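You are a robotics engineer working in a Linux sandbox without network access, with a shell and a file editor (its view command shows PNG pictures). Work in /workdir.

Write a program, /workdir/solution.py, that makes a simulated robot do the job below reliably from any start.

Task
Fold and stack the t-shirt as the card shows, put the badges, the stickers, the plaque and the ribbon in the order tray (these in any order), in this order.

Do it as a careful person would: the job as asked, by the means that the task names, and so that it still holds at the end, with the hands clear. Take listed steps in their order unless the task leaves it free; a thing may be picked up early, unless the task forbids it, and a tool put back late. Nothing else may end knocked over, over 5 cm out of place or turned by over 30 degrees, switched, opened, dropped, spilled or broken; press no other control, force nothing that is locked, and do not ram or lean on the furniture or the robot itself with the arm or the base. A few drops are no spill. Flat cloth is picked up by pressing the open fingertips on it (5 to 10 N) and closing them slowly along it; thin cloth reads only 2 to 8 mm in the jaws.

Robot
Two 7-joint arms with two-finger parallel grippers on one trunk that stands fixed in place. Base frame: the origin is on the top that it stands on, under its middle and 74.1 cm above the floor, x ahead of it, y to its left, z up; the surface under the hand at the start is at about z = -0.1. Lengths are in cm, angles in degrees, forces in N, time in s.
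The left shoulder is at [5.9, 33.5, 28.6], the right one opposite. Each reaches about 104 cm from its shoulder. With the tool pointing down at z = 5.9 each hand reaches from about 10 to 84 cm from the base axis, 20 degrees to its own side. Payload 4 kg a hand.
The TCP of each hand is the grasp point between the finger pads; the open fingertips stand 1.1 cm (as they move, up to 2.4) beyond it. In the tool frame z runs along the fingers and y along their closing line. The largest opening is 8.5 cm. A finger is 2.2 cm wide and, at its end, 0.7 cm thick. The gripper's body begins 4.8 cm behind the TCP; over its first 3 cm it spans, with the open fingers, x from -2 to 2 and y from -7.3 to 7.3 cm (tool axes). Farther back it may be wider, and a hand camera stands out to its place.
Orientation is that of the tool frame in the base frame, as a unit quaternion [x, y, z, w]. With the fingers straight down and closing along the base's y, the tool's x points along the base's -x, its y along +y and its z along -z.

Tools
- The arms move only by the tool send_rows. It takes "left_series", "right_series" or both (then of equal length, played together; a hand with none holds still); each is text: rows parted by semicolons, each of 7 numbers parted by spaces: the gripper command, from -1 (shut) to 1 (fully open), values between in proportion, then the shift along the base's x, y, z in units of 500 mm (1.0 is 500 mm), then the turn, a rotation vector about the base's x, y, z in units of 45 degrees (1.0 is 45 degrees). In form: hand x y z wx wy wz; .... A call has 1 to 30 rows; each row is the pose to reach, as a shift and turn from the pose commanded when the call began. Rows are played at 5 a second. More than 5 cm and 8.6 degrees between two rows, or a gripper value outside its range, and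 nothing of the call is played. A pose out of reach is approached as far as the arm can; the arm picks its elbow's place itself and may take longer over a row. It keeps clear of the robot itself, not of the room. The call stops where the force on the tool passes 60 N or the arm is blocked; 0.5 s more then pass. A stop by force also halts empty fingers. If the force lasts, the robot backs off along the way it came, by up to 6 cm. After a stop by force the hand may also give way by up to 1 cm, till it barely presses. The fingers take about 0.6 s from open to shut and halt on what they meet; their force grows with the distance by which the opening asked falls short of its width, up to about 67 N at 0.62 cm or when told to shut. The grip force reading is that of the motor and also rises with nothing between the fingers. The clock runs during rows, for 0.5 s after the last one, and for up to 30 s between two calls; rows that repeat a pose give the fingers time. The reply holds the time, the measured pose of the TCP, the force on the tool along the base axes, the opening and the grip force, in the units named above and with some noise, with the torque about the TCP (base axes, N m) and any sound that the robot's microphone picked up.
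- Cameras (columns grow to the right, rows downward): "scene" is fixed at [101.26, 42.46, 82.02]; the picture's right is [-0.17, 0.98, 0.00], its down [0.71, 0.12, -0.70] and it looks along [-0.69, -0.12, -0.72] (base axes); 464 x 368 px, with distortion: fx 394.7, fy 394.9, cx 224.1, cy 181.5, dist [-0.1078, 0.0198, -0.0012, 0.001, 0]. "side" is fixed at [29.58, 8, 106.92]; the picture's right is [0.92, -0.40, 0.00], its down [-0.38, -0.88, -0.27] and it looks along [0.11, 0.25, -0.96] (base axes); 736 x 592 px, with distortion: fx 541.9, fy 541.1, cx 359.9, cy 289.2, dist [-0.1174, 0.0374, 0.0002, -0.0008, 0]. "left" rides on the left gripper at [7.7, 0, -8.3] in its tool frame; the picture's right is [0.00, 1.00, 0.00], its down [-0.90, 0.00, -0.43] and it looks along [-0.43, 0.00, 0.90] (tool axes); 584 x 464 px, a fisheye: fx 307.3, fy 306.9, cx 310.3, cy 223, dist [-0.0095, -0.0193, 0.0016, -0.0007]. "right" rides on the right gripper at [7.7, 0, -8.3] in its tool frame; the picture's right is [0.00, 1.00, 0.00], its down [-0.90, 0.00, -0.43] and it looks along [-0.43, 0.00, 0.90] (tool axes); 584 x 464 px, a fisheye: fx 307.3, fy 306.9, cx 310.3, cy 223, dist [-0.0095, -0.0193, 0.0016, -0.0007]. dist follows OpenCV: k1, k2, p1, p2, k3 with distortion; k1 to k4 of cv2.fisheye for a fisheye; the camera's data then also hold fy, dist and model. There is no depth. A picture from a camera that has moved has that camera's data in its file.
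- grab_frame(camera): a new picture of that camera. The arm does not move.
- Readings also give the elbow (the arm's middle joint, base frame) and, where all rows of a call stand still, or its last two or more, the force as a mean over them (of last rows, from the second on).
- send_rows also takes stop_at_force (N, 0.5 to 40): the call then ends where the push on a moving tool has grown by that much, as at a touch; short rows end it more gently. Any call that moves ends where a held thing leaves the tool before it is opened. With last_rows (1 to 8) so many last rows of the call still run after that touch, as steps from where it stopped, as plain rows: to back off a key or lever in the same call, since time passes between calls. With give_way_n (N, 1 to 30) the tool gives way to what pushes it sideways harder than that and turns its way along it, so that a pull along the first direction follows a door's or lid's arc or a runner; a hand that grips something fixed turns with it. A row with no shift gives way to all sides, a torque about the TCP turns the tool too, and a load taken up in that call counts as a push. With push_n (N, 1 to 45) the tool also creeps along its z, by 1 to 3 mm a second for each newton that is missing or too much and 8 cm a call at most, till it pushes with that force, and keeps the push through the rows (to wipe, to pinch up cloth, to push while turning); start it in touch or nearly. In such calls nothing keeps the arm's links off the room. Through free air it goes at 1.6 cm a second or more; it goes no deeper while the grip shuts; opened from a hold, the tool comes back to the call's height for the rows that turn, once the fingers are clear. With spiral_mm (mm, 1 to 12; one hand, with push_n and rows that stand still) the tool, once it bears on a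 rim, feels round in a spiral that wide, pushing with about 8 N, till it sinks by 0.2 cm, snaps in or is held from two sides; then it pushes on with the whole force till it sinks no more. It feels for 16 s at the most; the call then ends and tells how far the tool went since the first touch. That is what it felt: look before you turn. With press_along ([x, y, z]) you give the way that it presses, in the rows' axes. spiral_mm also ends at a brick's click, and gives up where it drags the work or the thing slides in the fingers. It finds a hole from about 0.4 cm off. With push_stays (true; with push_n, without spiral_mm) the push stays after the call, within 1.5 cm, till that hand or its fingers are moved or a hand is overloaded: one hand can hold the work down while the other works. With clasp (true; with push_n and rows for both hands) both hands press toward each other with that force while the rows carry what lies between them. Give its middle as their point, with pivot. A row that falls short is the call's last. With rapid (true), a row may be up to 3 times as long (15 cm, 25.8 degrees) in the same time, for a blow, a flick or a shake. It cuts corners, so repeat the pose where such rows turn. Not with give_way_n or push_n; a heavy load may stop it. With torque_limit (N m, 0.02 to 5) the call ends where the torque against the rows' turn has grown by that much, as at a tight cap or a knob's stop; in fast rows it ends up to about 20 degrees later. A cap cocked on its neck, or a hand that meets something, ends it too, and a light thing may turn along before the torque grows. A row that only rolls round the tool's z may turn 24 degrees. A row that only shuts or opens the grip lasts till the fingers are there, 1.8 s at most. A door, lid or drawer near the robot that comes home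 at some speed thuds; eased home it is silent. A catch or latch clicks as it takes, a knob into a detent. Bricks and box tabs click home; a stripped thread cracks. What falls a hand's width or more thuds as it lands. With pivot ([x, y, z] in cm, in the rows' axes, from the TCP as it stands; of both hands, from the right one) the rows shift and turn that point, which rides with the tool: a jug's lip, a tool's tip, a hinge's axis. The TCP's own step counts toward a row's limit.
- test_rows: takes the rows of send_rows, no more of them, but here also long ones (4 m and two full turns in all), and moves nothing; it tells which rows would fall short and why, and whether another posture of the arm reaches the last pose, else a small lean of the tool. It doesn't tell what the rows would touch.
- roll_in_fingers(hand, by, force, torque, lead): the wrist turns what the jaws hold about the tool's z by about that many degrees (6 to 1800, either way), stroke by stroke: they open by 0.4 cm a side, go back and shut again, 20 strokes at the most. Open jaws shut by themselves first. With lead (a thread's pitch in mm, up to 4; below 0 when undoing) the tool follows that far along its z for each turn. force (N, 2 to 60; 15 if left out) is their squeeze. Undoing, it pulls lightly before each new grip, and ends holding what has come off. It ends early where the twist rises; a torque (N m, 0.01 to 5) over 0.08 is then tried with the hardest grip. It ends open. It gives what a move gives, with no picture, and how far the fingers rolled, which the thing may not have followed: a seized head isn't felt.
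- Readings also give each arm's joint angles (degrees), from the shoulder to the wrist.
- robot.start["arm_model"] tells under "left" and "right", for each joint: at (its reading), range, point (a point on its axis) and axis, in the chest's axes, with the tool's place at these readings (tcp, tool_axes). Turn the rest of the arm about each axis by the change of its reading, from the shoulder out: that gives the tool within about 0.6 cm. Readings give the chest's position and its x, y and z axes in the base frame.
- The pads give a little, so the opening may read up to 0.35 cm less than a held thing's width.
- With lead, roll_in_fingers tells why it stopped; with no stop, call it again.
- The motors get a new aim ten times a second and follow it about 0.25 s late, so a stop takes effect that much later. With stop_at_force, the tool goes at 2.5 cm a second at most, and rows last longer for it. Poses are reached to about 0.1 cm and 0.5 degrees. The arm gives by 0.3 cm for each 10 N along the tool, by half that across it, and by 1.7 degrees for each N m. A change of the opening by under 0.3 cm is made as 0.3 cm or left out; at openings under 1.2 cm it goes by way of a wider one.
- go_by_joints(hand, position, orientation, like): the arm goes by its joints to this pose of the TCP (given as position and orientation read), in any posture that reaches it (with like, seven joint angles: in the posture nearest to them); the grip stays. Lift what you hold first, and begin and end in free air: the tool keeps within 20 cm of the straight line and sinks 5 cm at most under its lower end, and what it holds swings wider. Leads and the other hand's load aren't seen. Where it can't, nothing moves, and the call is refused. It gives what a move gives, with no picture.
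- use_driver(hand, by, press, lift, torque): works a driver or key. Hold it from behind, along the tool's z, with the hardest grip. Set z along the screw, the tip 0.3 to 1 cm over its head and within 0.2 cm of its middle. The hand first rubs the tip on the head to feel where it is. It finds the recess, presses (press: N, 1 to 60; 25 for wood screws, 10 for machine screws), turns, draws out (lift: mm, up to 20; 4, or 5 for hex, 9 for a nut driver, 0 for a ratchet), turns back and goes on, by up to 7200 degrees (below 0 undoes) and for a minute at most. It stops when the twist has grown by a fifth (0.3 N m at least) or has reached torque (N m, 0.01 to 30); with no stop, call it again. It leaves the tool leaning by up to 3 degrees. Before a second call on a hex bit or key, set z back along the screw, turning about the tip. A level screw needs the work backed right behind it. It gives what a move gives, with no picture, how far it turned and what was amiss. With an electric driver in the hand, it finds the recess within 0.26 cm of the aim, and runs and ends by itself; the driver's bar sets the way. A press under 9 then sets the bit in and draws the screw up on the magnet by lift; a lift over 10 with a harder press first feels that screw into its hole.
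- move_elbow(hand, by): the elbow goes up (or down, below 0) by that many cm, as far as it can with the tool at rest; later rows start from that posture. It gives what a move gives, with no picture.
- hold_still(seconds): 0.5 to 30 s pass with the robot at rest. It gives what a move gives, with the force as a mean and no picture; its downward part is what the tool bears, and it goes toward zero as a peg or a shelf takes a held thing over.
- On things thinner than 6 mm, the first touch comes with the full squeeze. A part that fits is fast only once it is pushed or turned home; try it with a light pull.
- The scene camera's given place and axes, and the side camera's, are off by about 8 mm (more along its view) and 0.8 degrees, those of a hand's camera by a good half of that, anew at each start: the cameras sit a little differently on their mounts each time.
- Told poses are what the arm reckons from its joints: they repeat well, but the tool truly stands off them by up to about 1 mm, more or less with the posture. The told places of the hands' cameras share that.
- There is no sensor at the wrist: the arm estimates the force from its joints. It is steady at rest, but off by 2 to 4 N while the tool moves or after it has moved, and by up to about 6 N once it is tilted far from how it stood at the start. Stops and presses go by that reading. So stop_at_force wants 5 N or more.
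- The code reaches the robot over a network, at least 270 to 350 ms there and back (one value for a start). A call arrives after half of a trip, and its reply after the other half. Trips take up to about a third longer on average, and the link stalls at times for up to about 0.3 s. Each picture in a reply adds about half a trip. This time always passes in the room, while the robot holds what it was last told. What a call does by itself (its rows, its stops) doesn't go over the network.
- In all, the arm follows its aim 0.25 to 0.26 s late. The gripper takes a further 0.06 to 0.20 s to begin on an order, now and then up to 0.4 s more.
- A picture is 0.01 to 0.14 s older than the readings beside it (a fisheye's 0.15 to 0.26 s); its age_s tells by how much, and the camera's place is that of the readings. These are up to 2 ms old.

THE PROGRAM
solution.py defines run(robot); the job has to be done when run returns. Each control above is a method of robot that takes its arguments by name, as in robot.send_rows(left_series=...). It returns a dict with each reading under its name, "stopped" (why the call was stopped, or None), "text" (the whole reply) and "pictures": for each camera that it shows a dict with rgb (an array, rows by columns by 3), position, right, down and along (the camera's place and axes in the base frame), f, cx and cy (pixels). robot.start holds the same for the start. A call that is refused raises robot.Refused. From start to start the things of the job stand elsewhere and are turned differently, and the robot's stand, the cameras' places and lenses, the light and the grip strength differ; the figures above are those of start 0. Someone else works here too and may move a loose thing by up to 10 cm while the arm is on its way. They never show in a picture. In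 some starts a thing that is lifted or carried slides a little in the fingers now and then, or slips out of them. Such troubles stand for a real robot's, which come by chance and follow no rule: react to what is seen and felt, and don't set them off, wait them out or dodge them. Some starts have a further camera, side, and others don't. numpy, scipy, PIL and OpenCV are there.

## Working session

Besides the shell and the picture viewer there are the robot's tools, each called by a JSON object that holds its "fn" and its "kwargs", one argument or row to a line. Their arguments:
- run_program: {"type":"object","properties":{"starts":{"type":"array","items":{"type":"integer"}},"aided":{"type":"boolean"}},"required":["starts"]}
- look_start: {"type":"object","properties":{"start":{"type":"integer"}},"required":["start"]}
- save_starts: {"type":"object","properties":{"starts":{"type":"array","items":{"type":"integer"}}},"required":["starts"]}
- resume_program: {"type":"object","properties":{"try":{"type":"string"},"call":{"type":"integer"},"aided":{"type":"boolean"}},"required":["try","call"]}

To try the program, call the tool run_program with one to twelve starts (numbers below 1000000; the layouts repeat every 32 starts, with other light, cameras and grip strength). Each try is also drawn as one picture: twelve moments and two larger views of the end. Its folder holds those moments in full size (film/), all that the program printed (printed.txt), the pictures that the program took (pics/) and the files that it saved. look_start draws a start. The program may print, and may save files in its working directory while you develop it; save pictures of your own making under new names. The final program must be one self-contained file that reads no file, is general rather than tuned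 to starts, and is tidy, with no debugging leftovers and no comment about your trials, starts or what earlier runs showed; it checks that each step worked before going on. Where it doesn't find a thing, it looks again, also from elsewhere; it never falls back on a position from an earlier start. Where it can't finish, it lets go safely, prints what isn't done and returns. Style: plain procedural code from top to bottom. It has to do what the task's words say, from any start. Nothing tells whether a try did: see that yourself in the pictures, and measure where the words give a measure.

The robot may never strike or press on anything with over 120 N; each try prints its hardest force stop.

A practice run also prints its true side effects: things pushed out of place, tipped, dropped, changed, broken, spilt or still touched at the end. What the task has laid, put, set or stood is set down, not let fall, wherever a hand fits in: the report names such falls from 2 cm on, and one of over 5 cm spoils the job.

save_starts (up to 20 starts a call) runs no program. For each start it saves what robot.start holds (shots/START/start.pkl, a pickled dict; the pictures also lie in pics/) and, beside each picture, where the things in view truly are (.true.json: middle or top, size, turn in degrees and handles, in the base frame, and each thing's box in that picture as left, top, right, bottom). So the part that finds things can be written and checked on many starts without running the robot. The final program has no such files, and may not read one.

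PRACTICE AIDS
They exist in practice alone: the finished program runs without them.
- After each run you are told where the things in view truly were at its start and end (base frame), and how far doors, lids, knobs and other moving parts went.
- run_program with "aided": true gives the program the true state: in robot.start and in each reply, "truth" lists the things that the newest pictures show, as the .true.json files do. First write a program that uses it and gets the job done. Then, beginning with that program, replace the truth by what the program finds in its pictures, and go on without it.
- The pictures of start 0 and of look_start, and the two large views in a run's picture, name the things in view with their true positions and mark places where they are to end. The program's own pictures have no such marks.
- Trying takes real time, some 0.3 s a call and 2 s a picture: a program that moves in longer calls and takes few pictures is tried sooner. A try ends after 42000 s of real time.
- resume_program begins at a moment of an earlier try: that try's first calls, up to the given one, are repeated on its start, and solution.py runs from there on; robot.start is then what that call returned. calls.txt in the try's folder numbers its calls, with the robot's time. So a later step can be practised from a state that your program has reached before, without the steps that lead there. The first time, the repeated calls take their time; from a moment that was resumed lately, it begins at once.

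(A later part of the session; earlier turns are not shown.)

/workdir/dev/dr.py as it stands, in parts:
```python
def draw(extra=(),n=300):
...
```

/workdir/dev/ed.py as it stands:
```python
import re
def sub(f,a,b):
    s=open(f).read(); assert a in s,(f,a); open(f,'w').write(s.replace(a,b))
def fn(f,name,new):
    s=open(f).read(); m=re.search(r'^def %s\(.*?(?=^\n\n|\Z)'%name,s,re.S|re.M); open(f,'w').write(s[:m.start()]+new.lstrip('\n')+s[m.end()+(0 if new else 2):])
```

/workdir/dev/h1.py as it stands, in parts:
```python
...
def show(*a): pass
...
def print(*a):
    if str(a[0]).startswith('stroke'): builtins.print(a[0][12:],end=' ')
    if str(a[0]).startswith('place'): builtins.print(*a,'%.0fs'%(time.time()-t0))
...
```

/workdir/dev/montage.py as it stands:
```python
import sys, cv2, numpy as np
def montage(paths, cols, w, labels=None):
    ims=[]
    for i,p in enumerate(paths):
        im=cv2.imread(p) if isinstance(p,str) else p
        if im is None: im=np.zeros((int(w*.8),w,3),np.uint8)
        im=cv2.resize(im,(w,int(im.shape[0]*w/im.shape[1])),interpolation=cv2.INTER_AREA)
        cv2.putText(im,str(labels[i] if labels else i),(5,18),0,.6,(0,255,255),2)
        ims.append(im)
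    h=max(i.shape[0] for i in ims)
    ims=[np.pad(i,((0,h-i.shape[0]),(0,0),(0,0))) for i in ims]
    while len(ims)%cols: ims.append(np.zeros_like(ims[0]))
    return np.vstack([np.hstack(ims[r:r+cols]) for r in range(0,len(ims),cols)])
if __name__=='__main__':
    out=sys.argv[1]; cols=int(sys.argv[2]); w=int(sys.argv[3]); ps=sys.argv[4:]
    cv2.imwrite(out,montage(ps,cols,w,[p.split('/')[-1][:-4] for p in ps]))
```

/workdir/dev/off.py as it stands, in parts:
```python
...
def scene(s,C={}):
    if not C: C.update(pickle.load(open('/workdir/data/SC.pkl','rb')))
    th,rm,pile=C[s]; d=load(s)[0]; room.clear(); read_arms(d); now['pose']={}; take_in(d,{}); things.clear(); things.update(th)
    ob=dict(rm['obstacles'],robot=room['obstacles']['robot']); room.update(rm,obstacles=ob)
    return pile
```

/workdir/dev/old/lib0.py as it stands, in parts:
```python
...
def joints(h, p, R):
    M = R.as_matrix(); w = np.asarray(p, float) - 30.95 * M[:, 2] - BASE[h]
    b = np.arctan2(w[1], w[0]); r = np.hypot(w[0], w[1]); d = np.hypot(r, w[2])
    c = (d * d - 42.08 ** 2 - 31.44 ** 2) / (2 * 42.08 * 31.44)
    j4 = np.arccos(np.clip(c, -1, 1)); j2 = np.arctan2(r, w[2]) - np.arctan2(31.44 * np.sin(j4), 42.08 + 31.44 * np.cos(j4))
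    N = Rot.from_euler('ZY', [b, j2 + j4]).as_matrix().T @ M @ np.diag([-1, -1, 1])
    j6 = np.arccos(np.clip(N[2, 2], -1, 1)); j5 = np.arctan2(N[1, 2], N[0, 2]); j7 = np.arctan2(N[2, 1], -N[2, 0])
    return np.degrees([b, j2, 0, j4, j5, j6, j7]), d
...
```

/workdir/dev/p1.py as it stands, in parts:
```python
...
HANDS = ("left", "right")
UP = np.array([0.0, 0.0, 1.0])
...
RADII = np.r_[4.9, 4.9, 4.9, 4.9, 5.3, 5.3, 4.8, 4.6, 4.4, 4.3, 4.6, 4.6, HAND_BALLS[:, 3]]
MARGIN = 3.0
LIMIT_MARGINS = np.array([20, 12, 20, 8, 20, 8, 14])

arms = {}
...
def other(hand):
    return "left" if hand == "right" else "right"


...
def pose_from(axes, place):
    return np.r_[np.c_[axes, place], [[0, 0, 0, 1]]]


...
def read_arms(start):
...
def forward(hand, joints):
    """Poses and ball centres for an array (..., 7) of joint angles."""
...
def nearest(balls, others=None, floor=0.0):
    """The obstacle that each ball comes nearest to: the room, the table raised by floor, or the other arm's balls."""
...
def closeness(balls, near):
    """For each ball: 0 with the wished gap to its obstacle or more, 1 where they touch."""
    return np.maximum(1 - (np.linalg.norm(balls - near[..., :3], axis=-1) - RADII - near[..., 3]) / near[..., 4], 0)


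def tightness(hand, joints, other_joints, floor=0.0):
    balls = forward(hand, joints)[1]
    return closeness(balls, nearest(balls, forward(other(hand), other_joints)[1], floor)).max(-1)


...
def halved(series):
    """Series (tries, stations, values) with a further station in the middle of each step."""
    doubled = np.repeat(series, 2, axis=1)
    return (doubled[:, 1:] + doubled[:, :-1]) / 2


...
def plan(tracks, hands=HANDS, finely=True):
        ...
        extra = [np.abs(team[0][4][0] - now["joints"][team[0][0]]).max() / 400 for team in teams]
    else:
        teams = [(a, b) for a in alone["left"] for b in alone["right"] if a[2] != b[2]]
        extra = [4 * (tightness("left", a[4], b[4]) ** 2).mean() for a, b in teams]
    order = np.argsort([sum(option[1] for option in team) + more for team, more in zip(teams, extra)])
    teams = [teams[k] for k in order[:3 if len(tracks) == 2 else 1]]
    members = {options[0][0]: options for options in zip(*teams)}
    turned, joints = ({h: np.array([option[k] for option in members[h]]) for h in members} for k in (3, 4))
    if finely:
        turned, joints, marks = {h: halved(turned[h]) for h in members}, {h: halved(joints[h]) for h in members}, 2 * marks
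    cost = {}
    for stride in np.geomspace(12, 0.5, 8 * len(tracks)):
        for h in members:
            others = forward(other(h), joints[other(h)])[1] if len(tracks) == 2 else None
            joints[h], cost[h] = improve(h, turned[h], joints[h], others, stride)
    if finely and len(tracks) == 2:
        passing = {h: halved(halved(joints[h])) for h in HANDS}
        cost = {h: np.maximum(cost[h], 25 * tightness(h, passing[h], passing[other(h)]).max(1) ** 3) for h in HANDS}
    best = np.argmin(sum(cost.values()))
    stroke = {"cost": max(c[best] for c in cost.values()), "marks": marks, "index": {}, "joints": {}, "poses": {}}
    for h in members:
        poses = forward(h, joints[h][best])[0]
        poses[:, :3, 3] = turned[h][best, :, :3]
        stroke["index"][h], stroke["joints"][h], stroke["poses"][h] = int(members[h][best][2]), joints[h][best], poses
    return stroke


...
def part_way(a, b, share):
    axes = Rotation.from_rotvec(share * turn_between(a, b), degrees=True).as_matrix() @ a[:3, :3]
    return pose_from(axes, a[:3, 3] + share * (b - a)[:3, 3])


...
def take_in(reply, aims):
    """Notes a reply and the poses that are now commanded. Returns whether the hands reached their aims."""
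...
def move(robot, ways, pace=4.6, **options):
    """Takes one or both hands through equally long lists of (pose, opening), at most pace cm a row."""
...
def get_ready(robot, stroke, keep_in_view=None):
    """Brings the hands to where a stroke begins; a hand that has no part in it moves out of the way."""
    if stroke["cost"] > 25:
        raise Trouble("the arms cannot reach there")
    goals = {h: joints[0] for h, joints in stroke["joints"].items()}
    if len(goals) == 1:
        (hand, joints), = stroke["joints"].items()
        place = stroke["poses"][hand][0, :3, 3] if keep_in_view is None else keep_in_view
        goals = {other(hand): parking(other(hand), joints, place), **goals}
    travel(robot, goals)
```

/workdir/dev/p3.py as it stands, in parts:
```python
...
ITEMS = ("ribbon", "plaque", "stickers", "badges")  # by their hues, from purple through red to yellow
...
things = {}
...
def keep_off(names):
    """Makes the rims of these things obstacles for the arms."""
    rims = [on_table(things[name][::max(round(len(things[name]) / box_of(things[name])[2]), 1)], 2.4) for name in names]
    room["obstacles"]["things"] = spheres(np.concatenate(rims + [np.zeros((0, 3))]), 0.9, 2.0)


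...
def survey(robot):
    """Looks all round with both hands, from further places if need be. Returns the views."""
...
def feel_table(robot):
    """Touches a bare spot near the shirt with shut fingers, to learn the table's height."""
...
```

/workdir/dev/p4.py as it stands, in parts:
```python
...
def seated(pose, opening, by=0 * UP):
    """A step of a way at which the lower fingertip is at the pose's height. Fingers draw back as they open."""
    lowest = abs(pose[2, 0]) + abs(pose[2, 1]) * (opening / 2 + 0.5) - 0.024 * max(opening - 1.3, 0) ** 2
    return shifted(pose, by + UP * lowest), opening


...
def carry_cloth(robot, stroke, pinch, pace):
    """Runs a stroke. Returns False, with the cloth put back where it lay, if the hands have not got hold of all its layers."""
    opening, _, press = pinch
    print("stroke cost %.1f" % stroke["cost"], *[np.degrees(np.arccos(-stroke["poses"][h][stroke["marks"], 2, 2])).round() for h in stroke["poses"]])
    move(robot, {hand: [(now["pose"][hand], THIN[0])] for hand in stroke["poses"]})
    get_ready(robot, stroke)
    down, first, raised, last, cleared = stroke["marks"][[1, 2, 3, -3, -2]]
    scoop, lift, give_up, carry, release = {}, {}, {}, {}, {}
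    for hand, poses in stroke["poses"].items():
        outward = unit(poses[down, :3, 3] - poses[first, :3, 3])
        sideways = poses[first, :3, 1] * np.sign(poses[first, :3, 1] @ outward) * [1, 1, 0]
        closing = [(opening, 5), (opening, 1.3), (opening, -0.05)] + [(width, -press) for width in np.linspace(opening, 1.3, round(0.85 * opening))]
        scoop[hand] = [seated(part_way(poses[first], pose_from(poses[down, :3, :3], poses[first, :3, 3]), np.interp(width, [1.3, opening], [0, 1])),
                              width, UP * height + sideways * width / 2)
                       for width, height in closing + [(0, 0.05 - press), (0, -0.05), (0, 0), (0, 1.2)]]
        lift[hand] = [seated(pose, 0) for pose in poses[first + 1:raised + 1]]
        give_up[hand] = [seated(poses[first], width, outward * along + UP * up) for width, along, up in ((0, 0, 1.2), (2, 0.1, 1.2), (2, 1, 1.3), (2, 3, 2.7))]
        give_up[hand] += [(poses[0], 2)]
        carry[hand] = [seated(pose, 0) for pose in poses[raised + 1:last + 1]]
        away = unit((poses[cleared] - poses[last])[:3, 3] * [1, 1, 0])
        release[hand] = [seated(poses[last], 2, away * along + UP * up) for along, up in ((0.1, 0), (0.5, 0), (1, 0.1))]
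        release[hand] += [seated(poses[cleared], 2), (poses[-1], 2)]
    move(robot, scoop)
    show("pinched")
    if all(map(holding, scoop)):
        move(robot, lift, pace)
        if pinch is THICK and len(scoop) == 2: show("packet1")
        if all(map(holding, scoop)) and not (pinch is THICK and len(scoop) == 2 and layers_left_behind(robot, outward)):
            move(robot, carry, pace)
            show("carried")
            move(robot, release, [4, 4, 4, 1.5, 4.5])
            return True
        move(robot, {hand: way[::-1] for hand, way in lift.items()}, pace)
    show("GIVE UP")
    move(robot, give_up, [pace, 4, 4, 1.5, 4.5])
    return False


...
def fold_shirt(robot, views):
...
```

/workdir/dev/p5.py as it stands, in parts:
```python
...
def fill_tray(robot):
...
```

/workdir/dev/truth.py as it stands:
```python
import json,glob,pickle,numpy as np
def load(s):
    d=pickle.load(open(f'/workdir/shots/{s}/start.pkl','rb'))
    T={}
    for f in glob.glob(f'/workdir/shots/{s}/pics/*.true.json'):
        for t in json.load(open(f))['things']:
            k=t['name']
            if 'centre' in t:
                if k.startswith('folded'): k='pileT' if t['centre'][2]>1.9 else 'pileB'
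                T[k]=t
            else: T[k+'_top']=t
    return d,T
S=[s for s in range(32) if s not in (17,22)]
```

```bash
cd /workdir/dev && cat h1.py h1.sh fake.py sv.sh ev.py km.py kv.py off.py; ls /workdir /workdir/data /workdir/runs
```

```text
# kinematic dry run of the cloth part
exec(open('kv.py').read()); from fake import Fake
import builtins,os
K=kept('014',11); SH=[np.c_[(k['things']['shirt']-k['at'])@k['way'],(k['things']['shirt']-k['at'])@right_of(k['way'])] for k in K]
c,s_=np.cos(.152),np.sin(.152); SH[0]=(SH[0]-[6,5.4])@np.array([[c,s_],[-s_,c]]); SH[3]*=[1,.93]; SH[4]=SH[4]*[.95,.93]+[2.2-11,0]
SEED=int(os.environ.get('SEED',0)); os.makedirs('/workdir/data/bp',exist_ok=True)
def show(*a): pass
def snap(r,h): return None
def trace(v,name,h=None): return things[name],True
def keep(tag,views,at,way):
    global stage
    if tag in ('pull','short'): builtins.print(tag.upper(),end=' '); return
    if stage<2: at=at+rng.normal(size=3)*[.9,.9,0]; way=toward(heading(way)+rng.normal()*1.5)
    if stage<5: things['shirt']=at+SH[stage]@[way,right_of(way)]
    stage+=1
def layers_left_behind(*a): return False
def print_on(*a): return np.tile(PILE['fold'],(300,1))
_cc=carry_cloth
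def carry_cloth(robot,*a):
    pickle.dump((a,dict(now['joints']),dict(things)),open(f'/tmp/tr{s}_{stage}.pkl','wb')); robot.worst=0; r=_cc(robot,*a); builtins.print(end='| ' if robot.worst<.75 else 'w%.2f '%robot.worst+robot.why+'\n'); return r
def print(*a):
    if str(a[0]).startswith('stroke'): builtins.print(a[0][12:],end=' ')
    if str(a[0]).startswith('place'): builtins.print(*a,'%.0fs'%(time.time()-t0))
_bp=best_place
def best_place(*a):
    f=f'/workdir/data/bp/{s}_{len(a[0])}_{stage and SEED+1}.pkl'
    if os.environ.get('NEW') or not os.path.exists(f): r=_bp(*a); pickle.dump(r,open(f,'wb'))
    return pickle.load(open(f,'rb'))
_tr=travel
def travel(robot,goals):
    try: _tr(robot,goals)
    except Trouble: pickle.dump((s,dict(now['joints']),goals),open(f'/tmp/fail{s}.pkl','wb')); raise
for s in map(int,sys.argv[1:]):
    rng=np.random.default_rng(SEED*100+s); t0=time.time()
    PILE=scene(s); stage=0; f=Fake(s,globals()); now['opening']=dict.fromkeys(HANDS,8.5); builtins.print('==',s,end=' ')
    try: fold_shirt(f,None); builtins.print(f.r['time'],flush=True)
    except Trouble as e: builtins.print('TROUBLE',stage,e,flush=True)
export OMP_NUM_THREADS=1 OPENBLAS_NUM_THREADS=1
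python3 h1.py 0 1 2 3 4 5 6 7 8 9 10 11 12 13 > /tmp/o1 2>&1 & python3 h1.py 14 15 16 18 19 20 21 23 24 25 26 27 28 29 31 > /tmp/o2 2>&1; wait; cat /tmp/o1 /tmp/o2
import sys, numpy as np
from truth import load
from scipy.spatial.transform import Rotation as R
class Fake:
    """Kinematic stand-in with min-norm IK."""
    class Refused(Exception): pass
    def __init__(s, n, g, truth=None):
        d, T = load(n); s.start = d; s.r = dict(d); d['truth'] = list(T.values()); s.truth = truth; s.n = 0; s.g = g; s.worst = 0
    def set(s, h, q):
        M = s.g['forward'](h, q)[0]
        s.r[h + '_joint angles'] = q.tolist(); s.r[h + '_position'] = M[:3, 3] - 2.4 * M[:3, 2]; s.r[h + '_orientation'] = R.from_matrix(M[:3, :3]).as_quat()
    def ik(s, h, q, p, rot):
        lo, hi = s.g['arms'][h]['range']
        for i in range(12):
            M = s.g['forward'](h, q + .01 * np.eye(8, 7, -1))[0]
            e = np.c_[(p - M[:, :3, 3] + 2.4 * M[:, :3, 2]) / 100, (rot * R.from_matrix(M[:, :3, :3]).inv()).as_rotvec()]
            if np.abs(e[0]).max() < 2e-4: return q, True
            J = (e[0] - e[1:]).T / np.radians(.01)
            q = np.clip(q + np.degrees(J.T @ np.linalg.solve(J @ J.T + 1e-4 * np.eye(6), e[0])), lo, hi)
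        return q, np.abs(e[0]).max() < 3e-3
    def send_rows(s, **k):
        s.r = dict(s.r, stopped=None); Q2 = {}
        for h in ('left', 'right'):
            q = np.array(s.r[h + '_joint angles']); Q2[h] = q[None]
            if h + '_series' in k:
                a = np.array([r.split() for r in k[h + '_series'].split(';')], float); assert len(a) <= 30
                P = np.r_[np.zeros((1, 3)), a[:, 1:4] * 50]; Q = R.from_rotvec(np.r_[np.zeros((1, 3)), a[:, 4:] * 45], degrees=True)
                assert np.linalg.norm(np.diff(P, axis=0), axis=1).max() < 5, 'step'
                assert np.degrees((Q[1:] * Q[:-1].inv()).magnitude()).max() < 8.6, 'turn'
                p0, r0 = np.array(s.r[h + '_position']), R.from_quat(s.r[h + '_orientation']); qs = []; ok = True
                for i in range(1, len(P)):
                    if 'stop_at_force' in k and (p0 + P[i])[2] < 2.4: ok = False; s.r['stopped'] = 'touch'
                    if ok: q, ok = s.ik(h, q, p0 + P[i], Q[i] * r0)
                    qs.append(q)
                s.set(h, q); Q2[h] = np.array(qs)
                s.r[h + '_width'] = max(.4, round((a[-1, 0] + 1) * 4.25, 2))
        l, r = np.broadcast_arrays(Q2['left'], Q2['right'])
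        G = s.g
        for h, a_, b_ in (('left', l, r), ('right', r, l)):
            B = G['forward'](h, a_)[1]; N = G['nearest'](B, G['forward'](G['other'](h), b_)[1]); c = G['closeness'](B, N); i, j = np.unravel_index(c.argmax(), c.shape)
            if c.max() > s.worst: s.worst = c.max(); s.why = f"{h[0]} row {i}/{len(c)} ball {j} tip {G['forward'](h, a_[i])[0][:3, 3]} obs {N[i, j, :4] if N[i, j, 3] < 99 else N[i, j, :3] / 1e5} q{a_[i].round()}"
        s.r['time'] = round(s.r['time'] + len(a) * .2 + .8, 1)
        return s.r
    def go_by_joints(s, hand, position, orientation, like):
        s.r = dict(s.r, stopped=None); s.r['time'] = round(s.r['time'] + .9 + np.abs(np.array(like) - s.r[hand + '_joint angles']).max() / 40, 1); s.set(hand, np.array(like)); return s.r
    def grab_frame(s, camera):
        return dict(s.start, truth=s.truth(s) if s.truth else s.start['truth'])
# save a run's data, list its troubles
cd /workdir; for d in runs/$1_start*; do b=$(basename $d); mkdir -p data/$b; cp $d/kept.pkl $d/log.txt $d/calls.txt data/$b/ 2>/dev/null; done
grep -H -B1 -A1 -E 'TROUBLE|Traceback' runs/$1_start*/log.txt | sed 's/runs.....start//; s/.log.txt//' | cut -c1-230
# ev.py run [starts]: close-ups + height maps of the finished stack, with the pile's outline; truth in the pile's frame
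__name__='x'; exec(open('st.py').read()); import re,ast
r=sys.argv[1]; SS=sys.argv[2:] or sorted((d.split('start')[-1] for d in glob.glob(f'/workdir/runs/{r}_start*')),key=int); ims=[];L=[]
for s in SS:
    try: k=[k for k in kept(r,s) if k['tag']=='end'][-1]
    except Exception: continue
    f=k['way']; fold=k['at']+11*f; A=np.array([f,right_of(f),UP]); use(k)
    pile=kept(r,s)[0]['things']['pile']
    H,im=heights(k,fold+11*f,f,half=14,zs=np.arange(2,10,.2))
    im=cv2.resize(im,(420,420),interpolation=cv2.INTER_CUBIC); c=np.median(im[140:280,120:150,1]); im=np.clip((im*(130/c)-50)*1.6,0,255).astype('uint8')
    for p in ((pile-fold)@A.T)[::3]: cv2.circle(im,(int((p[1]+14)*15),int((25-p[0])*15)),0,(255,0,255),-1)
    c=H[50:240,60:220]; ims+=[im,hpic(H,4,9)]; L+=[s,'%.1f %.1f'%(np.median(c),np.percentile(c,99.5))]
    m=re.findall(r"\] end.*\n\s+truth (.*)",open(f'/workdir/runs/{r}_start{s}/log.txt').read())
    if m:
        t=ast.literal_eval(m[-1]); P=load(int(s)%32)[1].get('pileT')
        fm=lambda pts:' '.join('(%.1f,%.1f)'%tuple(p[:2]) for p in (np.array(pts)-fold)@A.T)
        print(s,'corners',fm(t['corners']),'neck',fm([t['neck']]),'hem',fm(t['own_corners'][:2]),'top %.1f'%(t['top_z']-room['table']),'| pile',P and fm(P['corners']),P and '%.1f'%(P['top_z']-room['table']))
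cv2.imwrite('a.png',montage(ims,6,310,L))
import sys,glob,cv2,numpy as np
from montage import montage
# km.py run width cols pattern starts...
r,w,cols,pat=sys.argv[1],int(sys.argv[2]),int(sys.argv[3]),sys.argv[4]; ims=[];L=[]
SS=sys.argv[5:] or sorted((d.split('start')[-1] for d in glob.glob(f'/workdir/runs/{r}_start*')),key=int)
for s in SS:
    fs=sorted(f for p in pat.split(',') for f in glob.glob(f'/workdir/runs/{r}_start{s}/k*{p}*.png'))
    if cols<0: fs=(fs+['x']*20)[:-cols]
    for f in fs: ims.append(cv2.imread(f) if f!='x' else np.zeros((10,10,3),'uint8')); L.append(s+' '+f.split('/')[-1][1:-4])
cv2.imwrite('a.png',montage(ims,abs(cols),w,L))
exec(open('off.py').read())
def kept(r,s):
    import os
    f=f'/workdir/runs/{r}_start{s}/kept.pkl'
    return pickle.load(open(f if os.path.exists(f) else f.replace('runs','data'),'rb'))
def use(k): things.clear(); things.update(k['things']); room.update(k['room']); mounts.update(k['mounts'])
def pic(k,half=14,z=1,j=0,mid=None,n=420):
    use(k); m=box_of(things['pile' if k['tag']=='end' else 'shirt'])[0] if mid is None else mid
    g=grid_about(on_table(m,z),k['way'],half,2*half/n); im=orth(k['views'][j],g)
    G=im[...,1].astype('f'); c=np.median(G[n//3:2*n//3,n//3:2*n//3]); return np.clip((im*(130/c)-60)*1.8,0,255).astype('uint8')
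# offline helpers
import glob,time,sys
for f in 'p1 p2 p3 p4 p5'.split(): exec(compile(open(f'/workdir/dev/{f}.py').read(),f+'.py','exec'))
from truth import load,S,pickle
from montage import montage
np.set_printoptions(precision=1,suppress=True,linewidth=200)
S11=[0,1,4,9,10,13,18,19,21,25,26,28]
def mk(p):
    h=p['hand']; M=p['pose']; z=M[:3,2]
    st=plan([[station(M[:3,3],heading(M[:3,1]),np.degrees(-z),5,5)]],[h]); now['joints'][h]=st['joints'][h][0]
    v=view_of(p,h); v['rgb']=p['rgb']; return v
def load11(s):
    D=pickle.load(open(f'/workdir/data/011_start{s}/data.pkl','rb')); T=load(s)[1]
    read_arms(D['start']); now['pose']={}; take_in(D['start'],{})
    V={'survey':[dict(view_of(D['start']['pictures'][h],h),rgb=D['start']['pictures'][h]['rgb']) for h in HANDS]}
    mk(D['survey'][4])
    for k in D:
        if k!='start': V[k]=V.get(k,[])+[mk(p) for p in D[k]]
    room['table']=T['badges']['foot_top_z'][0]
    return V,T
def orth(v,g): return cv2.remap(v['rgb'],pixels_of(v,g).astype('f'),None,cv2.INTER_LINEAR)[::-1,:,::-1].copy()
def scene(s,C={}):
    if not C: C.update(pickle.load(open('/workdir/data/SC.pkl','rb')))
    th,rm,pile=C[s]; d=load(s)[0]; room.clear(); read_arms(d); now['pose']={}; take_in(d,{}); things.clear(); things.update(th)
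    ob=dict(rm['obstacles'],robot=room['obstacles']['robot']); room.update(rm,obstacles=ob)
    return pile
/workdir:
__pycache__
data
dev
pics
runs
shots
solution.py
start0

/workdir/data:
009_start107
009_start11
009_start139
009_start171
009_start203
009_start235
009_start267
009_start299
009_start331
009_start363
009_start43
009_start75
011_start0
011_start1
011_start10
011_start13
011_start18
011_start19
011_start21
011_start25
011_start26
011_start28
011_start4
011_start9
014_start0
014_start1
014_start10
014_start11
014_start13
014_start18
014_start19
014_start21
014_start25
014_start26
014_start28
014_start4
016_start0
016_start1
016_start10
016_start13
016_start14
016_start16
016_start19
016_start2
016_start20
016_start26
016_start8
016_start9
021_start0
021_start1
021_start10
021_start13
021_start14
021_start16
021_start19
021_start2
021_start20
021_start26
021_start4
021_start8
022_start11
022_start12
022_start15
022_start23
022_start24
022_start27
022_start29
022_start3
022_start31
022_start5
022_start6
022_start7
023_start0
023_start1
023_start11
023_start12
023_start14
023_start18
023_start20
023_start25
023_start26
023_start28
023_start8
023_start9
C.pkl
R015.pkl
SC.pkl
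bp
ik_left.pkl
ik_right.pkl

/workdir/runs:
004_start1
005_start1
005_start14
005_start20
005_start30
005_start5
005_start7
006_start1
006_start129
006_start161
006_start33
006_start65
006_start97
007_start1
007_start129
007_start161
007_start193
007_start225
007_start257
007_start289
007_start321
007_start33
007_start353
007_start65
007_start97
008_start107
008_start11
008_start139
008_start171
008_start43
008_start75
009_start107
009_start11
009_start139
009_start171
009_start203
009_start235
009_start267
009_start299
009_start331
009_start363
009_start43
009_start75
010_start11
010_start43
011_start0
011_start1
011_start10
011_start13
011_start18
011_start19
011_start21
011_start25
011_start26
011_start28
011_start4
011_start9
012_start11
012_start19
012_start26
012_start28
013_start11
013_start26
013_start28
014_start0
014_start1
014_start10
014_start11
014_start13
014_start18
014_start19
014_start21
014_start25
014_start26
014_start28
014_start4
015_start19
016_start0
016_start1
016_start10
016_start13
016_start14
016_start16
016_start19
016_start2
016_start20
016_start26
016_start8
016_start9
017_start13
018_start13
019_start13
020_start13
021_start0
021_start1
021_start10
021_start13
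021_start14
021_start16
021_start19
021_start2
021_start20
021_start26
021_start4
021_start8
022_start11
022_start12
022_start15
022_start23
022_start24
022_start27
022_start29
022_start3
022_start31
022_start5
022_start6
022_start7
023_start0
023_start1
023_start11
023_start12
023_start14
023_start18
023_start20
023_start25
023_start26
023_start28
023_start8
023_start9
024_start1
024_start12
024_start15
024_start27
024_start5
```

```bash
cd /workdir/dev && cat > e17.py <<'E'
def run2(robot):
    read_arms(robot.start); take_in(robot.start, {})
    views = survey(robot); show('surveyed')
    feel_table(robot)
    fold_shirt(robot, views)
    fill_tray(robot)
E
export OMP_NUM_THREADS=1 OPENBLAS_NUM_THREADS=1; (time python3 h1.py 12 3 4 > /tmp/o1 2>&1) 2>&1 | grep real & python3 h1.py 8 7 9 28 > /tmp/o2 2>&1; wait; cat /tmp/o1 /tmp/o2; cat t36.py t37.py dr.py
```

```text
real	0m18.871s
== 12 0.8 | 0.8 | 2.7 | 1.3 | 37.7 TROUBLE 4 the arms cannot reach there
== 3 0.7 | 4.3 | 5.8 | 1.7 | 11.5 | 0.0 | PULL 2.5 | 330.4
== 4 0.4 | 5.4 | 4.0 | 1.5 | 14.4 | 0.0 | PULL 2.2 | 315.1
== 8 4.5 w0.81 l row 5/12 ball 14 tip [ 27.1 -27.1   9.7] obs [ 35.7 -29.5  17.2   2.7] q[71. 49. -0. 67.  2. 58. 42.]
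0.9 | 0.0 | 2.7 | 8.1 w1.11 l row 6/16 ball 15 tip [12.7  3.4  2.1] obs [12.1 -1.5 11.1  2.8] q[  50.   32.  -17.  133.  -11.   17. -113.]
0.0 | PULL 6.7 | 298.2
== 7 1.3 | 1.4 | 6.2 | 2.1 | 11.8 | 0.0 | PULL 2.0 | 320.3
== 9 7.7 | 3.7 | 1.7 | 1.7 | 16.8 | 0.0 | PULL 2.4 | 293.9
== 28 2.1 | 4.5 | 7.3 | 2.1 | 12.1 | 0.0 | PULL 2.5 | 321.3
exec(open('off.py').read()); exec(open('dr.py').read())
ims=[]
for s in range(32):
    try: pile=scene(s)
    except Exception as e: continue
    f=pile['fold']; w=pile['forwards']
    im=draw([things['shirt'],np.array([f,f+w*21,f+w*17+right_of(w)*3,f+w*21])],n=300)
    cv2.putText(im,str(s),(5,195),0,.6,(0,0,0),2); ims.append(im)
while len(ims)%6: ims.append(ims[0]*0)
cv2.imwrite('a.png',np.vstack([np.hstack(ims[i:i+6]) for i in range(0,len(ims),6)]))
exec(open('off.py').read())
rng=np.random.default_rng(0)
def rand_plan(tracks,N=120):
    # grow from one hard station outward so that no arm tunnels through the other
    tracks,marks=fill_in(tracks); tracks=halved(tracks); res=[]
    for perm in ((0,1),(1,0)):
        T={};J={}
        for h,k in zip(HANDS,perm):
            g=first_guesses(h,tracks[k]); pick=[g[i] for i in rng.integers(len(g),size=N)]
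            T[h]=np.array([p[0] for p in pick]); J[h]=np.array([p[1] for p in pick])
            sw=rng.uniform(-1,1,N)[:,None,None]
            J[h]=(J[h]+sw*np.array([60,0,-90,0,0,0,0])+np.abs(sw)*np.array([0,45,0,0,0,0,0])+rng.normal(size=(N,1,7))*[10,10,10,10,50,20,30])[:,[1,1]]
        for st in np.geomspace(30,2,25):
            C={}
            for h in HANDS: J[h],C[h]=improve(h,T[h][:,[1,2]],J[h],forward(other(h),J[other(h)])[1] if st<20 else None,st)
        k=np.argsort(np.maximum(C['left'],C['right']))[:40]; T={h:T[h][k] for h in HANDS}; J={h:J[h][k][:,[0,0,1]] for h in HANDS}
        for n in range(4,len(tracks[0])+1):
            J={h:np.concatenate([J[h],J[h][:,-1:]],1) for h in HANDS}
            for st in (6,6,6,4,3) if n<len(tracks[0]) else np.geomspace(6,.5,25):
                for h in HANDS: J[h],C[h]=improve(h,T[h][:,:n],J[h],forward(other(h),J[other(h)])[1],st)
        P={h:halved(halved(J[h])) for h in HANDS}
        c=np.maximum(np.maximum(C['left'],C['right']),25*tightness('left',P['left'],P['right']).max(1)**3)
        for i in np.argsort(c)[:3]: res.append((c[i],perm,{h:J[h][i] for h in HANDS}))
    return sorted(res,key=lambda r:r[0])
for s in map(int,sys.argv[1:]):
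    pile=scene(s); print(s,pile['fold'],heading(pile['forwards']))
    for STACK_DRAG in (3,0,-3):
        tr=stacking_tracks(on_table(np.array([40.,0,0])),toward(-90.),22,pile)
        tr=[t[-7:] for t in tr]
        r=rand_plan(tr); print('  drag',STACK_DRAG,'rand',np.array([x[0] for x in r]),r[0][1])
        for h in HANDS: J=r[0][2]; print('     ',h,J[h][0].round(),J[h][-3].round(),'tight %.2f'%tightness(h,J[h],J[other(h)]).max(),'tilt',np.degrees(np.arccos(-forward(h,J[h])[0][::2,2,2])).round())
def draw(extra=(),n=300):
    im=np.full((n*2//3,n,3),255,'uint8'); A=np.array([right_of(room['back']),-room['back']]); sc=n/135
    px=lambda p:np.int32((np.asarray(p)@A.T+[45,52])*sc)
    for k,o in things.items():
        if k!='shirt': cv2.fillPoly(im,[px(o)],{'pile':(0,150,0),'tray':(200,80,0)}.get(k,(0,100,255)))
    cv2.fillConvexPoly(im,cv2.convexHull(px(room['card'])),(150,150,150))
    w=room['obstacles']['wall'][0,:3]-1e5*room['back']; cv2.polylines(im,[px([w-200*A[0],w+200*A[0]])],0,(0,0,0))
    for p in [0*UP]+[arms[h]['foot'] for h in HANDS]: cv2.circle(im,px(p).tolist(),int(5*sc),(0,0,0),-1)
    cv2.polylines(im,[px([0*UP,[-15,0,0]])],0,(0,0,0),3)
    for e,c in zip(extra,[(0,160,0),(255,0,255),(0,0,255),(255,0,0)]*3): cv2.polylines(im,[px(e)],1,c,1)
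    return im
```

```bash
cd /workdir/dev && export OMP_NUM_THREADS=1 OPENBLAS_NUM_THREADS=1; cat > t41.py <<'E'
exec(open('off.py').read()); exec(open('dr.py').read())
ims=[]
for s in (12,8,3,4,7,9,28):
    pile=scene(s); a,J,th=pickle.load(open(f'/tmp/tr{s}_4.pkl','rb')); things.update(th); keep_off(ITEMS+('tray','pile')); st=a[0]
    im=draw([things['shirt']]+[st['poses'][h][:,:3,3] for h in HANDS],n=450); cv2.putText(im,str(s),(5,295),0,.6,(0,0,0),2); ims.append(im)
    print('==',s,st['cost'])
    for h in HANDS:
        B=forward(h,st['joints'][h])[1]; N=nearest(B,forward(other(h),st['joints'][other(h)])[1]); c=closeness(B,N)
        print(h,'tight',c.max(1).round(2),'ball',c.argmax(1))
        i,j=np.unravel_index(c.argmax(),c.shape); print('    obs',N[i,j,:4],'q',st['joints'][h][2].round(),st['joints'][h][-5].round())
        print('    tilt',np.degrees(np.arccos(-st['poses'][h][:,2,2])).round())
while len(ims)%3: ims.append(ims[0]*0)
cv2.imwrite('a.png',np.vstack([np.hstack(ims[i:i+3]) for i in range(0,len(ims),3)]))
E
python3 t41.py
```

```text
== 12 37.71030995788882
left tight [0.3 0.3 0.4 0.5 0.6 0.5 0.4 0.3 0.1 0.1 0.1 0.1 0.1 0.1 0.1 0.1 0.1 0.1 0.1 0.1 0.1] ball [13 13 19 19 19 19 13 13 19 19 19 19 19 19 19 19 19 19 19 19 19]
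    obs [  6.  -33.   12.    4.9] q [113.  40.  26. 115.   8.  -5. -46.] [ 72.  32.  16. 135.   4.  14. -35.]
    tilt [42. 34. 36. 34. 31. 27. 24. 16. 10.  8.  7.  7.  8.  8.  8.  8.  9.  9.  7.  7.  8.]
right tight [0.1 0.  0.  0.  0.1 0.1 0.1 0.  0.1 0.1 0.1 0.1 0.1 0.1 0.1 0.1 0.1 0.1 0.1 0.1 0.1] ball [14  0  0  0 12 12 12  0 15 15 15 15 15 15 15 15 15 15 15 15 15]
    obs [31.6  9.3 14.5  2.8] q [-11.  21.  -8. 138.  -3.  38. -15.] [ 39.  48.  -9.  89.   1.  49. -71.]
    tilt [ 9. 15. 18. 20. 21. 20. 20. 16.  9.  9.  8.  9.  8.  8.  8.  9.  9.  9. 13. 11.  9.]
== 8 8.134132355051872
left tight [0.1 0.1 0.1 0.2 0.2 0.2 0.2 0.2 0.1 0.1 0.1 0.1 0.1 0.1 0.1 0.1 0.2 0.2 0.2 0.2 0.1] ball [15 15 15 15 15 15 15 15 15 15 15 15 15 15 15 15 15 13 13 15 15]
    obs [ 38.5 -27.2  11.2   2.8] q [  48.   61.  -11.   47.    2.   71. -104.] [  42.   38.  -22.  126.   -9.   23. -105.]
    tilt [ 9.  8.  8.  8.  9. 10. 12. 13. 14. 14. 13. 15. 16. 14. 16. 18. 17. 10.  8. 10. 12.]
right tight [0.1 0.1 0.1 0.2 0.2 0.2 0.2 0.2 0.1 0.1 0.1 0.1 0.1 0.1 0.1 0.1 0.2 0.2 0.2 0.2 0.1] ball [19 19 19 19 19 19 19 19 19 19 19 19 19 19 19 19 14 19 19 19 19]
    obs [ 44.6 -19.6  11.4   4.7] q [ -6.  20.   2. 135. -17.  22.  74.] [ 63.  33. -22. 139.  12.  16. -13.]
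    tilt [ 7.  7.  7.  7.  5.  4.  2.  1.  1.  1.  5.  9. 10.  7.  6.  6. 10. 33. 38. 19. 11.]
== 3 11.459468254088794
left tight [0.2 0.2 0.3 0.3 0.4 0.4 0.4 0.2 0.1 0.1 0.1 0.1 0.1 0.1 0.1 0.1 0.1 0.1 0.1 0.1 0.1] ball [14 14 14 14 14 14 14 14 15 15 15 15 15 15 15 15 15 15 15 15 15]
    obs [  6.  -33.    7.    4.9] q [105.  41.   8.  99.  27.  27. 107.] [ 70.  32.   7. 137.  17.  14. 125.]
    tilt [30. 25. 24. 22. 21. 19. 17. 11.  6.  7.  8.  7.  7.  6.  8.  7.  8. 10. 12.  8.  8.]
right tight [0.1 0.1 0.  0.  0.2 0.1 0.1 0.  0.1 0.1 0.1 0.1 0.1 0.1 0.1 0.1 0.1 0.1 0.1 0.1 0.1] ball [19 19  0  0 12 12 12  0 19 19 19 19 19 19 19 19 19 19 19 19 19]
    obs [      0.        0.  -100000.9  100000. ] q [-18.  28. -18. 139.   2.  40. 161.] [ 41.  49. -12.  89.   4.  51.  98.]
    tilt [19. 23. 26. 28. 28. 27. 27. 23. 14. 10.  8.  9.  9. 10. 11. 11. 11. 10. 12. 10.  8.]
== 4 14.401637701361903
left tight [0.2 0.3 0.3 0.4 0.4 0.4 0.4 0.2 0.1 0.1 0.1 0.1 0.1 0.1 0.1 0.1 0.1 0.1 0.1 0.1 0.1] ball [14 14 14 14 14 14 14 14 15 15 15 15 15 15 15 15 15 15 15 15 15]
    obs [  6.  -33.    7.    4.9] q [105.  40.   7. 100.  30.  27. 104.] [ 76.  31.   6. 137.  17.  20. 112.]
    tilt [31. 26. 24. 24. 22. 21. 18. 10.  7.  7.  7.  7.  7.  8.  9. 10. 12. 14. 17. 13.  9.]
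right tight [0.1 0.  0.  0.  0.1 0.1 0.1 0.  0.1 0.1 0.1 0.1 0.1 0.1 0.1 0.1 0.1 0.1 0.1 0.1 0.1] ball [19  0  0  0 12 12 12  0 19 19 19 19 19 19 19 19 19 19 13 19 19]
    obs [39.1 20.6  6.3  3.2] q [ -9.  24. -16. 139.  -0.  40. 161.] [ 48.  50. -11.  87.   4.  53.  98.]
    tilt [13. 18. 22. 24. 25. 24. 23. 19. 11.  9.  8.  9.  9. 10. 10. 11. 10.  9.  9.  9.  9.]
== 7 11.762575229714894
left tight [0.2 0.2 0.3 0.3 0.4 0.4 0.4 0.2 0.1 0.1 0.1 0.1 0.1 0.1 0.1 0.1 0.1 0.1 0.1 0.1 0.1] ball [14 14 14 14 14 14 14 14 15 15 15 15 15 15 15 15 15 15 15 15 15]
    obs [  6.  -33.    7.    4.9] q [105.  41.   5.  97.  30.  31. 102.] [ 69.  31.   5. 137.  20.  15. 121.]
    tilt [31. 25. 24. 23. 21. 20. 18. 12.  6.  8.  8.  7.  7.  6.  7.  7.  8. 10. 12.  9.  8.]
right tight [0.1 0.2 0.  0.  0.2 0.2 0.1 0.  0.1 0.1 0.1 0.1 0.1 0.1 0.1 0.1 0.1 0.1 0.1 0.1 0.1] ball [19 19  0  0 12 12 12  0 19 19 19 19 19 19 19 19 19 19 19 19 19]
    obs [      0.        0.  -100000.3  100000. ] q [-20.  27. -19. 139.   2.  42. 161.] [ 40.  48. -14.  91.   5.  50.  97.]
    tilt [20. 24. 27. 29. 29. 28. 28. 24. 15. 10.  8.  9.  9. 10. 11. 11. 11. 10. 12. 10.  8.]
== 9 16.771986518481103
left tight [0.2 0.2 0.3 0.3 0.4 0.4 0.4 0.3 0.1 0.1 0.1 0.1 0.1 0.1 0.1 0.1 0.1 0.1 0.1 0.1 0.1] ball [13 13 13 13 13 13 13 13 19 19 19 19 19 19 19 19 19 19 19 19 19]
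    obs [  6.  -33.    7.    4.9] q [ 66.  47. -14.  84. -17.  45. -89.] [ 69.  31.   4. 137.  19.  18. -62.]
    tilt [35. 26. 22. 22. 22. 18. 14.  6.  7.  8.  8.  7.  7.  6.  6.  7. 10. 13. 15. 10.  8.]
right tight [0.1 0.1 0.1 0.2 0.2 0.2 0.2 0.2 0.1 0.1 0.1 0.1 0.1 0.1 0.1 0.1 0.1 0.1 0.1 0.1 0.1] ball [14 15 15 15 15 15 15 15 15 15 15 15 15 15 15 15 15 15 14 15 15]
    obs [ 20.6 -23.   15.4   3. ] q [ -3.  21.  -6. 138.  -5.  37. -14.] [ 49.  50.  -7.  83.   0.  56. -70.]
    tilt [ 7. 13. 16. 18. 19. 19. 18. 14.  9.  8.  8.  8.  8. 10. 11. 11. 11.  8.  7.  9.  8.]
== 28 12.127301755031944
left tight [0.2 0.2 0.2 0.3 0.3 0.3 0.3 0.2 0.1 0.1 0.1 0.1 0.1 0.1 0.1 0.1 0.1 0.1 0.1 0.1 0.1] ball [14 14 14 14 14 14 14 14 15 15 15 15 15 15 15 15 15 15 15 15 15]
    obs [  6.  -33.    7.    4.9] q [104.  42.   6.  94.  20.  34. 110.] [ 66.  32.   7. 137.  14.  12. 135.]
    tilt [26. 20. 20. 19. 17. 16. 13.  8.  4.  7.  8.  7.  7.  6.  7.  6.  6.  3.  2.  4.  8.]
right tight [0.1 0.2 0.  0.  0.2 0.2 0.2 0.  0.1 0.1 0.1 0.1 0.1 0.1 0.1 0.1 0.1 0.1 0.1 0.1 0.1] ball [19 19  0  0 12 12 12  0 19 19 19 19 19 19 19 19 19 19 13 19 19]
    obs [      0.        0.  -100000.9  100000. ] q [-23.  30. -19. 139.   3.  42. 160.] [ 28.  44. -21. 106.   3.  28. 109.]
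    tilt [23. 28. 30. 31. 31. 30. 30. 26. 17. 11.  8.  9.  8. 10. 10. 10. 13. 17. 19. 15. 12.]
```

View /workdir/dev/a.png

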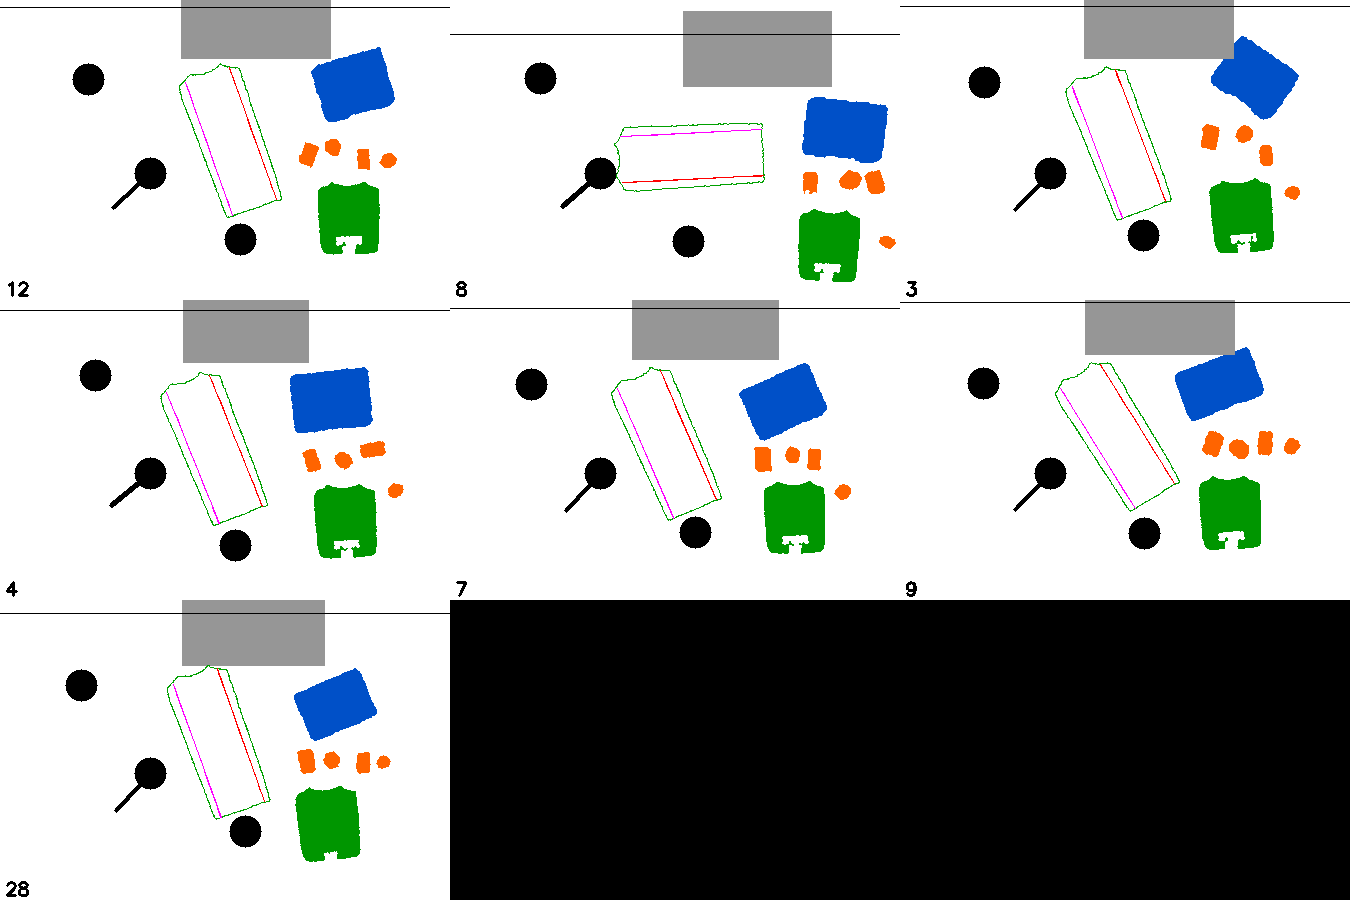

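```bash
cd /workdir/dev && export OMP_NUM_THREADS=1 OPENBLAS_NUM_THREADS=1; cat > x.py <<'E'
from ed import *
sub('p4.py','''        scoop[hand] = [seated(part_way(poses[first], pose_from(poses[down, :3, :3], poses[first, :3, 3]), np.interp(width, [1.3, opening], [0, 1])),
                              width, UP * height + sideways * width / 2)
                       for width, height in closing + [(0, 0.05 - press), (0, -0.05), (0, 0), (0, 1.2)]]
''','''        untipped = pose_from(poses[down, :3, :3], poses[first, :3, 3])
        scoop[hand] = [(pose, opening) for pose in poses[1:down // 2 + 1]]
        for width, height in closing + [(0, 0.05 - press), (0, -0.05), (0, 0), (0, 1.2)]:
            pose = part_way(poses[first], untipped, np.interp(width, [1.3, opening], [0, 1]))
            scoop[hand].append(seated(pose, width, UP * height + sideways * width / 2))
''')
sub('p4.py','''        release[hand] += [seated(poses[cleared], 2), (poses[-1], 2)]
''','''        release[hand] += [seated(pose, 2) for pose in poses[last + 1:]]
''')
sub('p4.py','''            move(robot, release, [4, 4, 4, 1.5, 4.5])
''','''            move(robot, release, [1.5] * (3 + cleared - last) + [4.5] * (end - cleared))
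''')
sub('p4.py','''    down, first, raised, last, cleared = stroke["marks"][[1, 2, 3, -3, -2]]''','''    down, first, raised, last, cleared, end = stroke["marks"][[1, 2, 3, -3, -2, -1]]''')
sub('p1.py','''    if finely and len(tracks) == 2:
        passing = {h: halved(halved(joints[h])) for h in HANDS}
        cost = {h: np.maximum(cost[h], 25 * tightness(h, passing[h], passing[other(h)]).max(1) ** 3) for h in HANDS}
''','''    if finely:
        passing = {h: forward(h, halved(halved(joints[h])))[1] for h in members}
        for h, balls in passing.items():
            tight = closeness(balls, nearest(balls, passing.get(other(h)))).max((1, 2))
            cost[h] = np.maximum(cost[h], UNWORKABLE * tight ** 5)
''')
sub('p1.py','''    if stroke["cost"] > 25:''','''    if stroke["cost"] > UNWORKABLE:''')
sub('p1.py','''MARGIN = 3.0
''','''MARGIN = 3.0
UNWORKABLE = 50  # the cost of a stroke in which an arm touches something
''')
E
python3 x.py; python3 h1.py 12 3 4 > /tmp/o1 2>&1 & python3 h1.py 8 7 9 28 > /tmp/o2 2>&1; wait; cat /tmp/o1 /tmp/o2
```

```text
== 12 0.7 | 0.8 | 2.7 | 6.8 | 37.7 | 0.0 | PULL 2.1 | 301.5
== 3 0.7 | 4.3 | 5.8 | 1.7 | 11.5 | 0.0 | PULL 2.0 | 332.4
== 4 0.3 | 5.4 | 4.0 | 1.5 | 14.4 | 0.0 | PULL 2.2 | 325.8
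== 8 3.9 w0.81 l row 5/12 ball 14 tip [ 27.1 -27.1   9.7] obs [ 35.7 -29.5  17.2   2.7] q[71. 49. -0. 67.  2. 58. 42.]
0.9 | 0.0 | 2.7 | 0.0 | PULL 3.1 | 0.0 | PULL 6.3 | 320.7
== 7 1.3 | 1.4 | 6.2 | 2.1 | 11.8 | 0.0 | PULL 2.0 | 324.4
== 9 7.7 | 3.7 | 1.7 | 1.7 | 16.8 | 0.0 | PULL 2.4 | 296.0
== 28 2.1 | 4.5 | 7.3 | 2.1 | 12.1 | 0.0 | PULL 2.5 | 325.6
```

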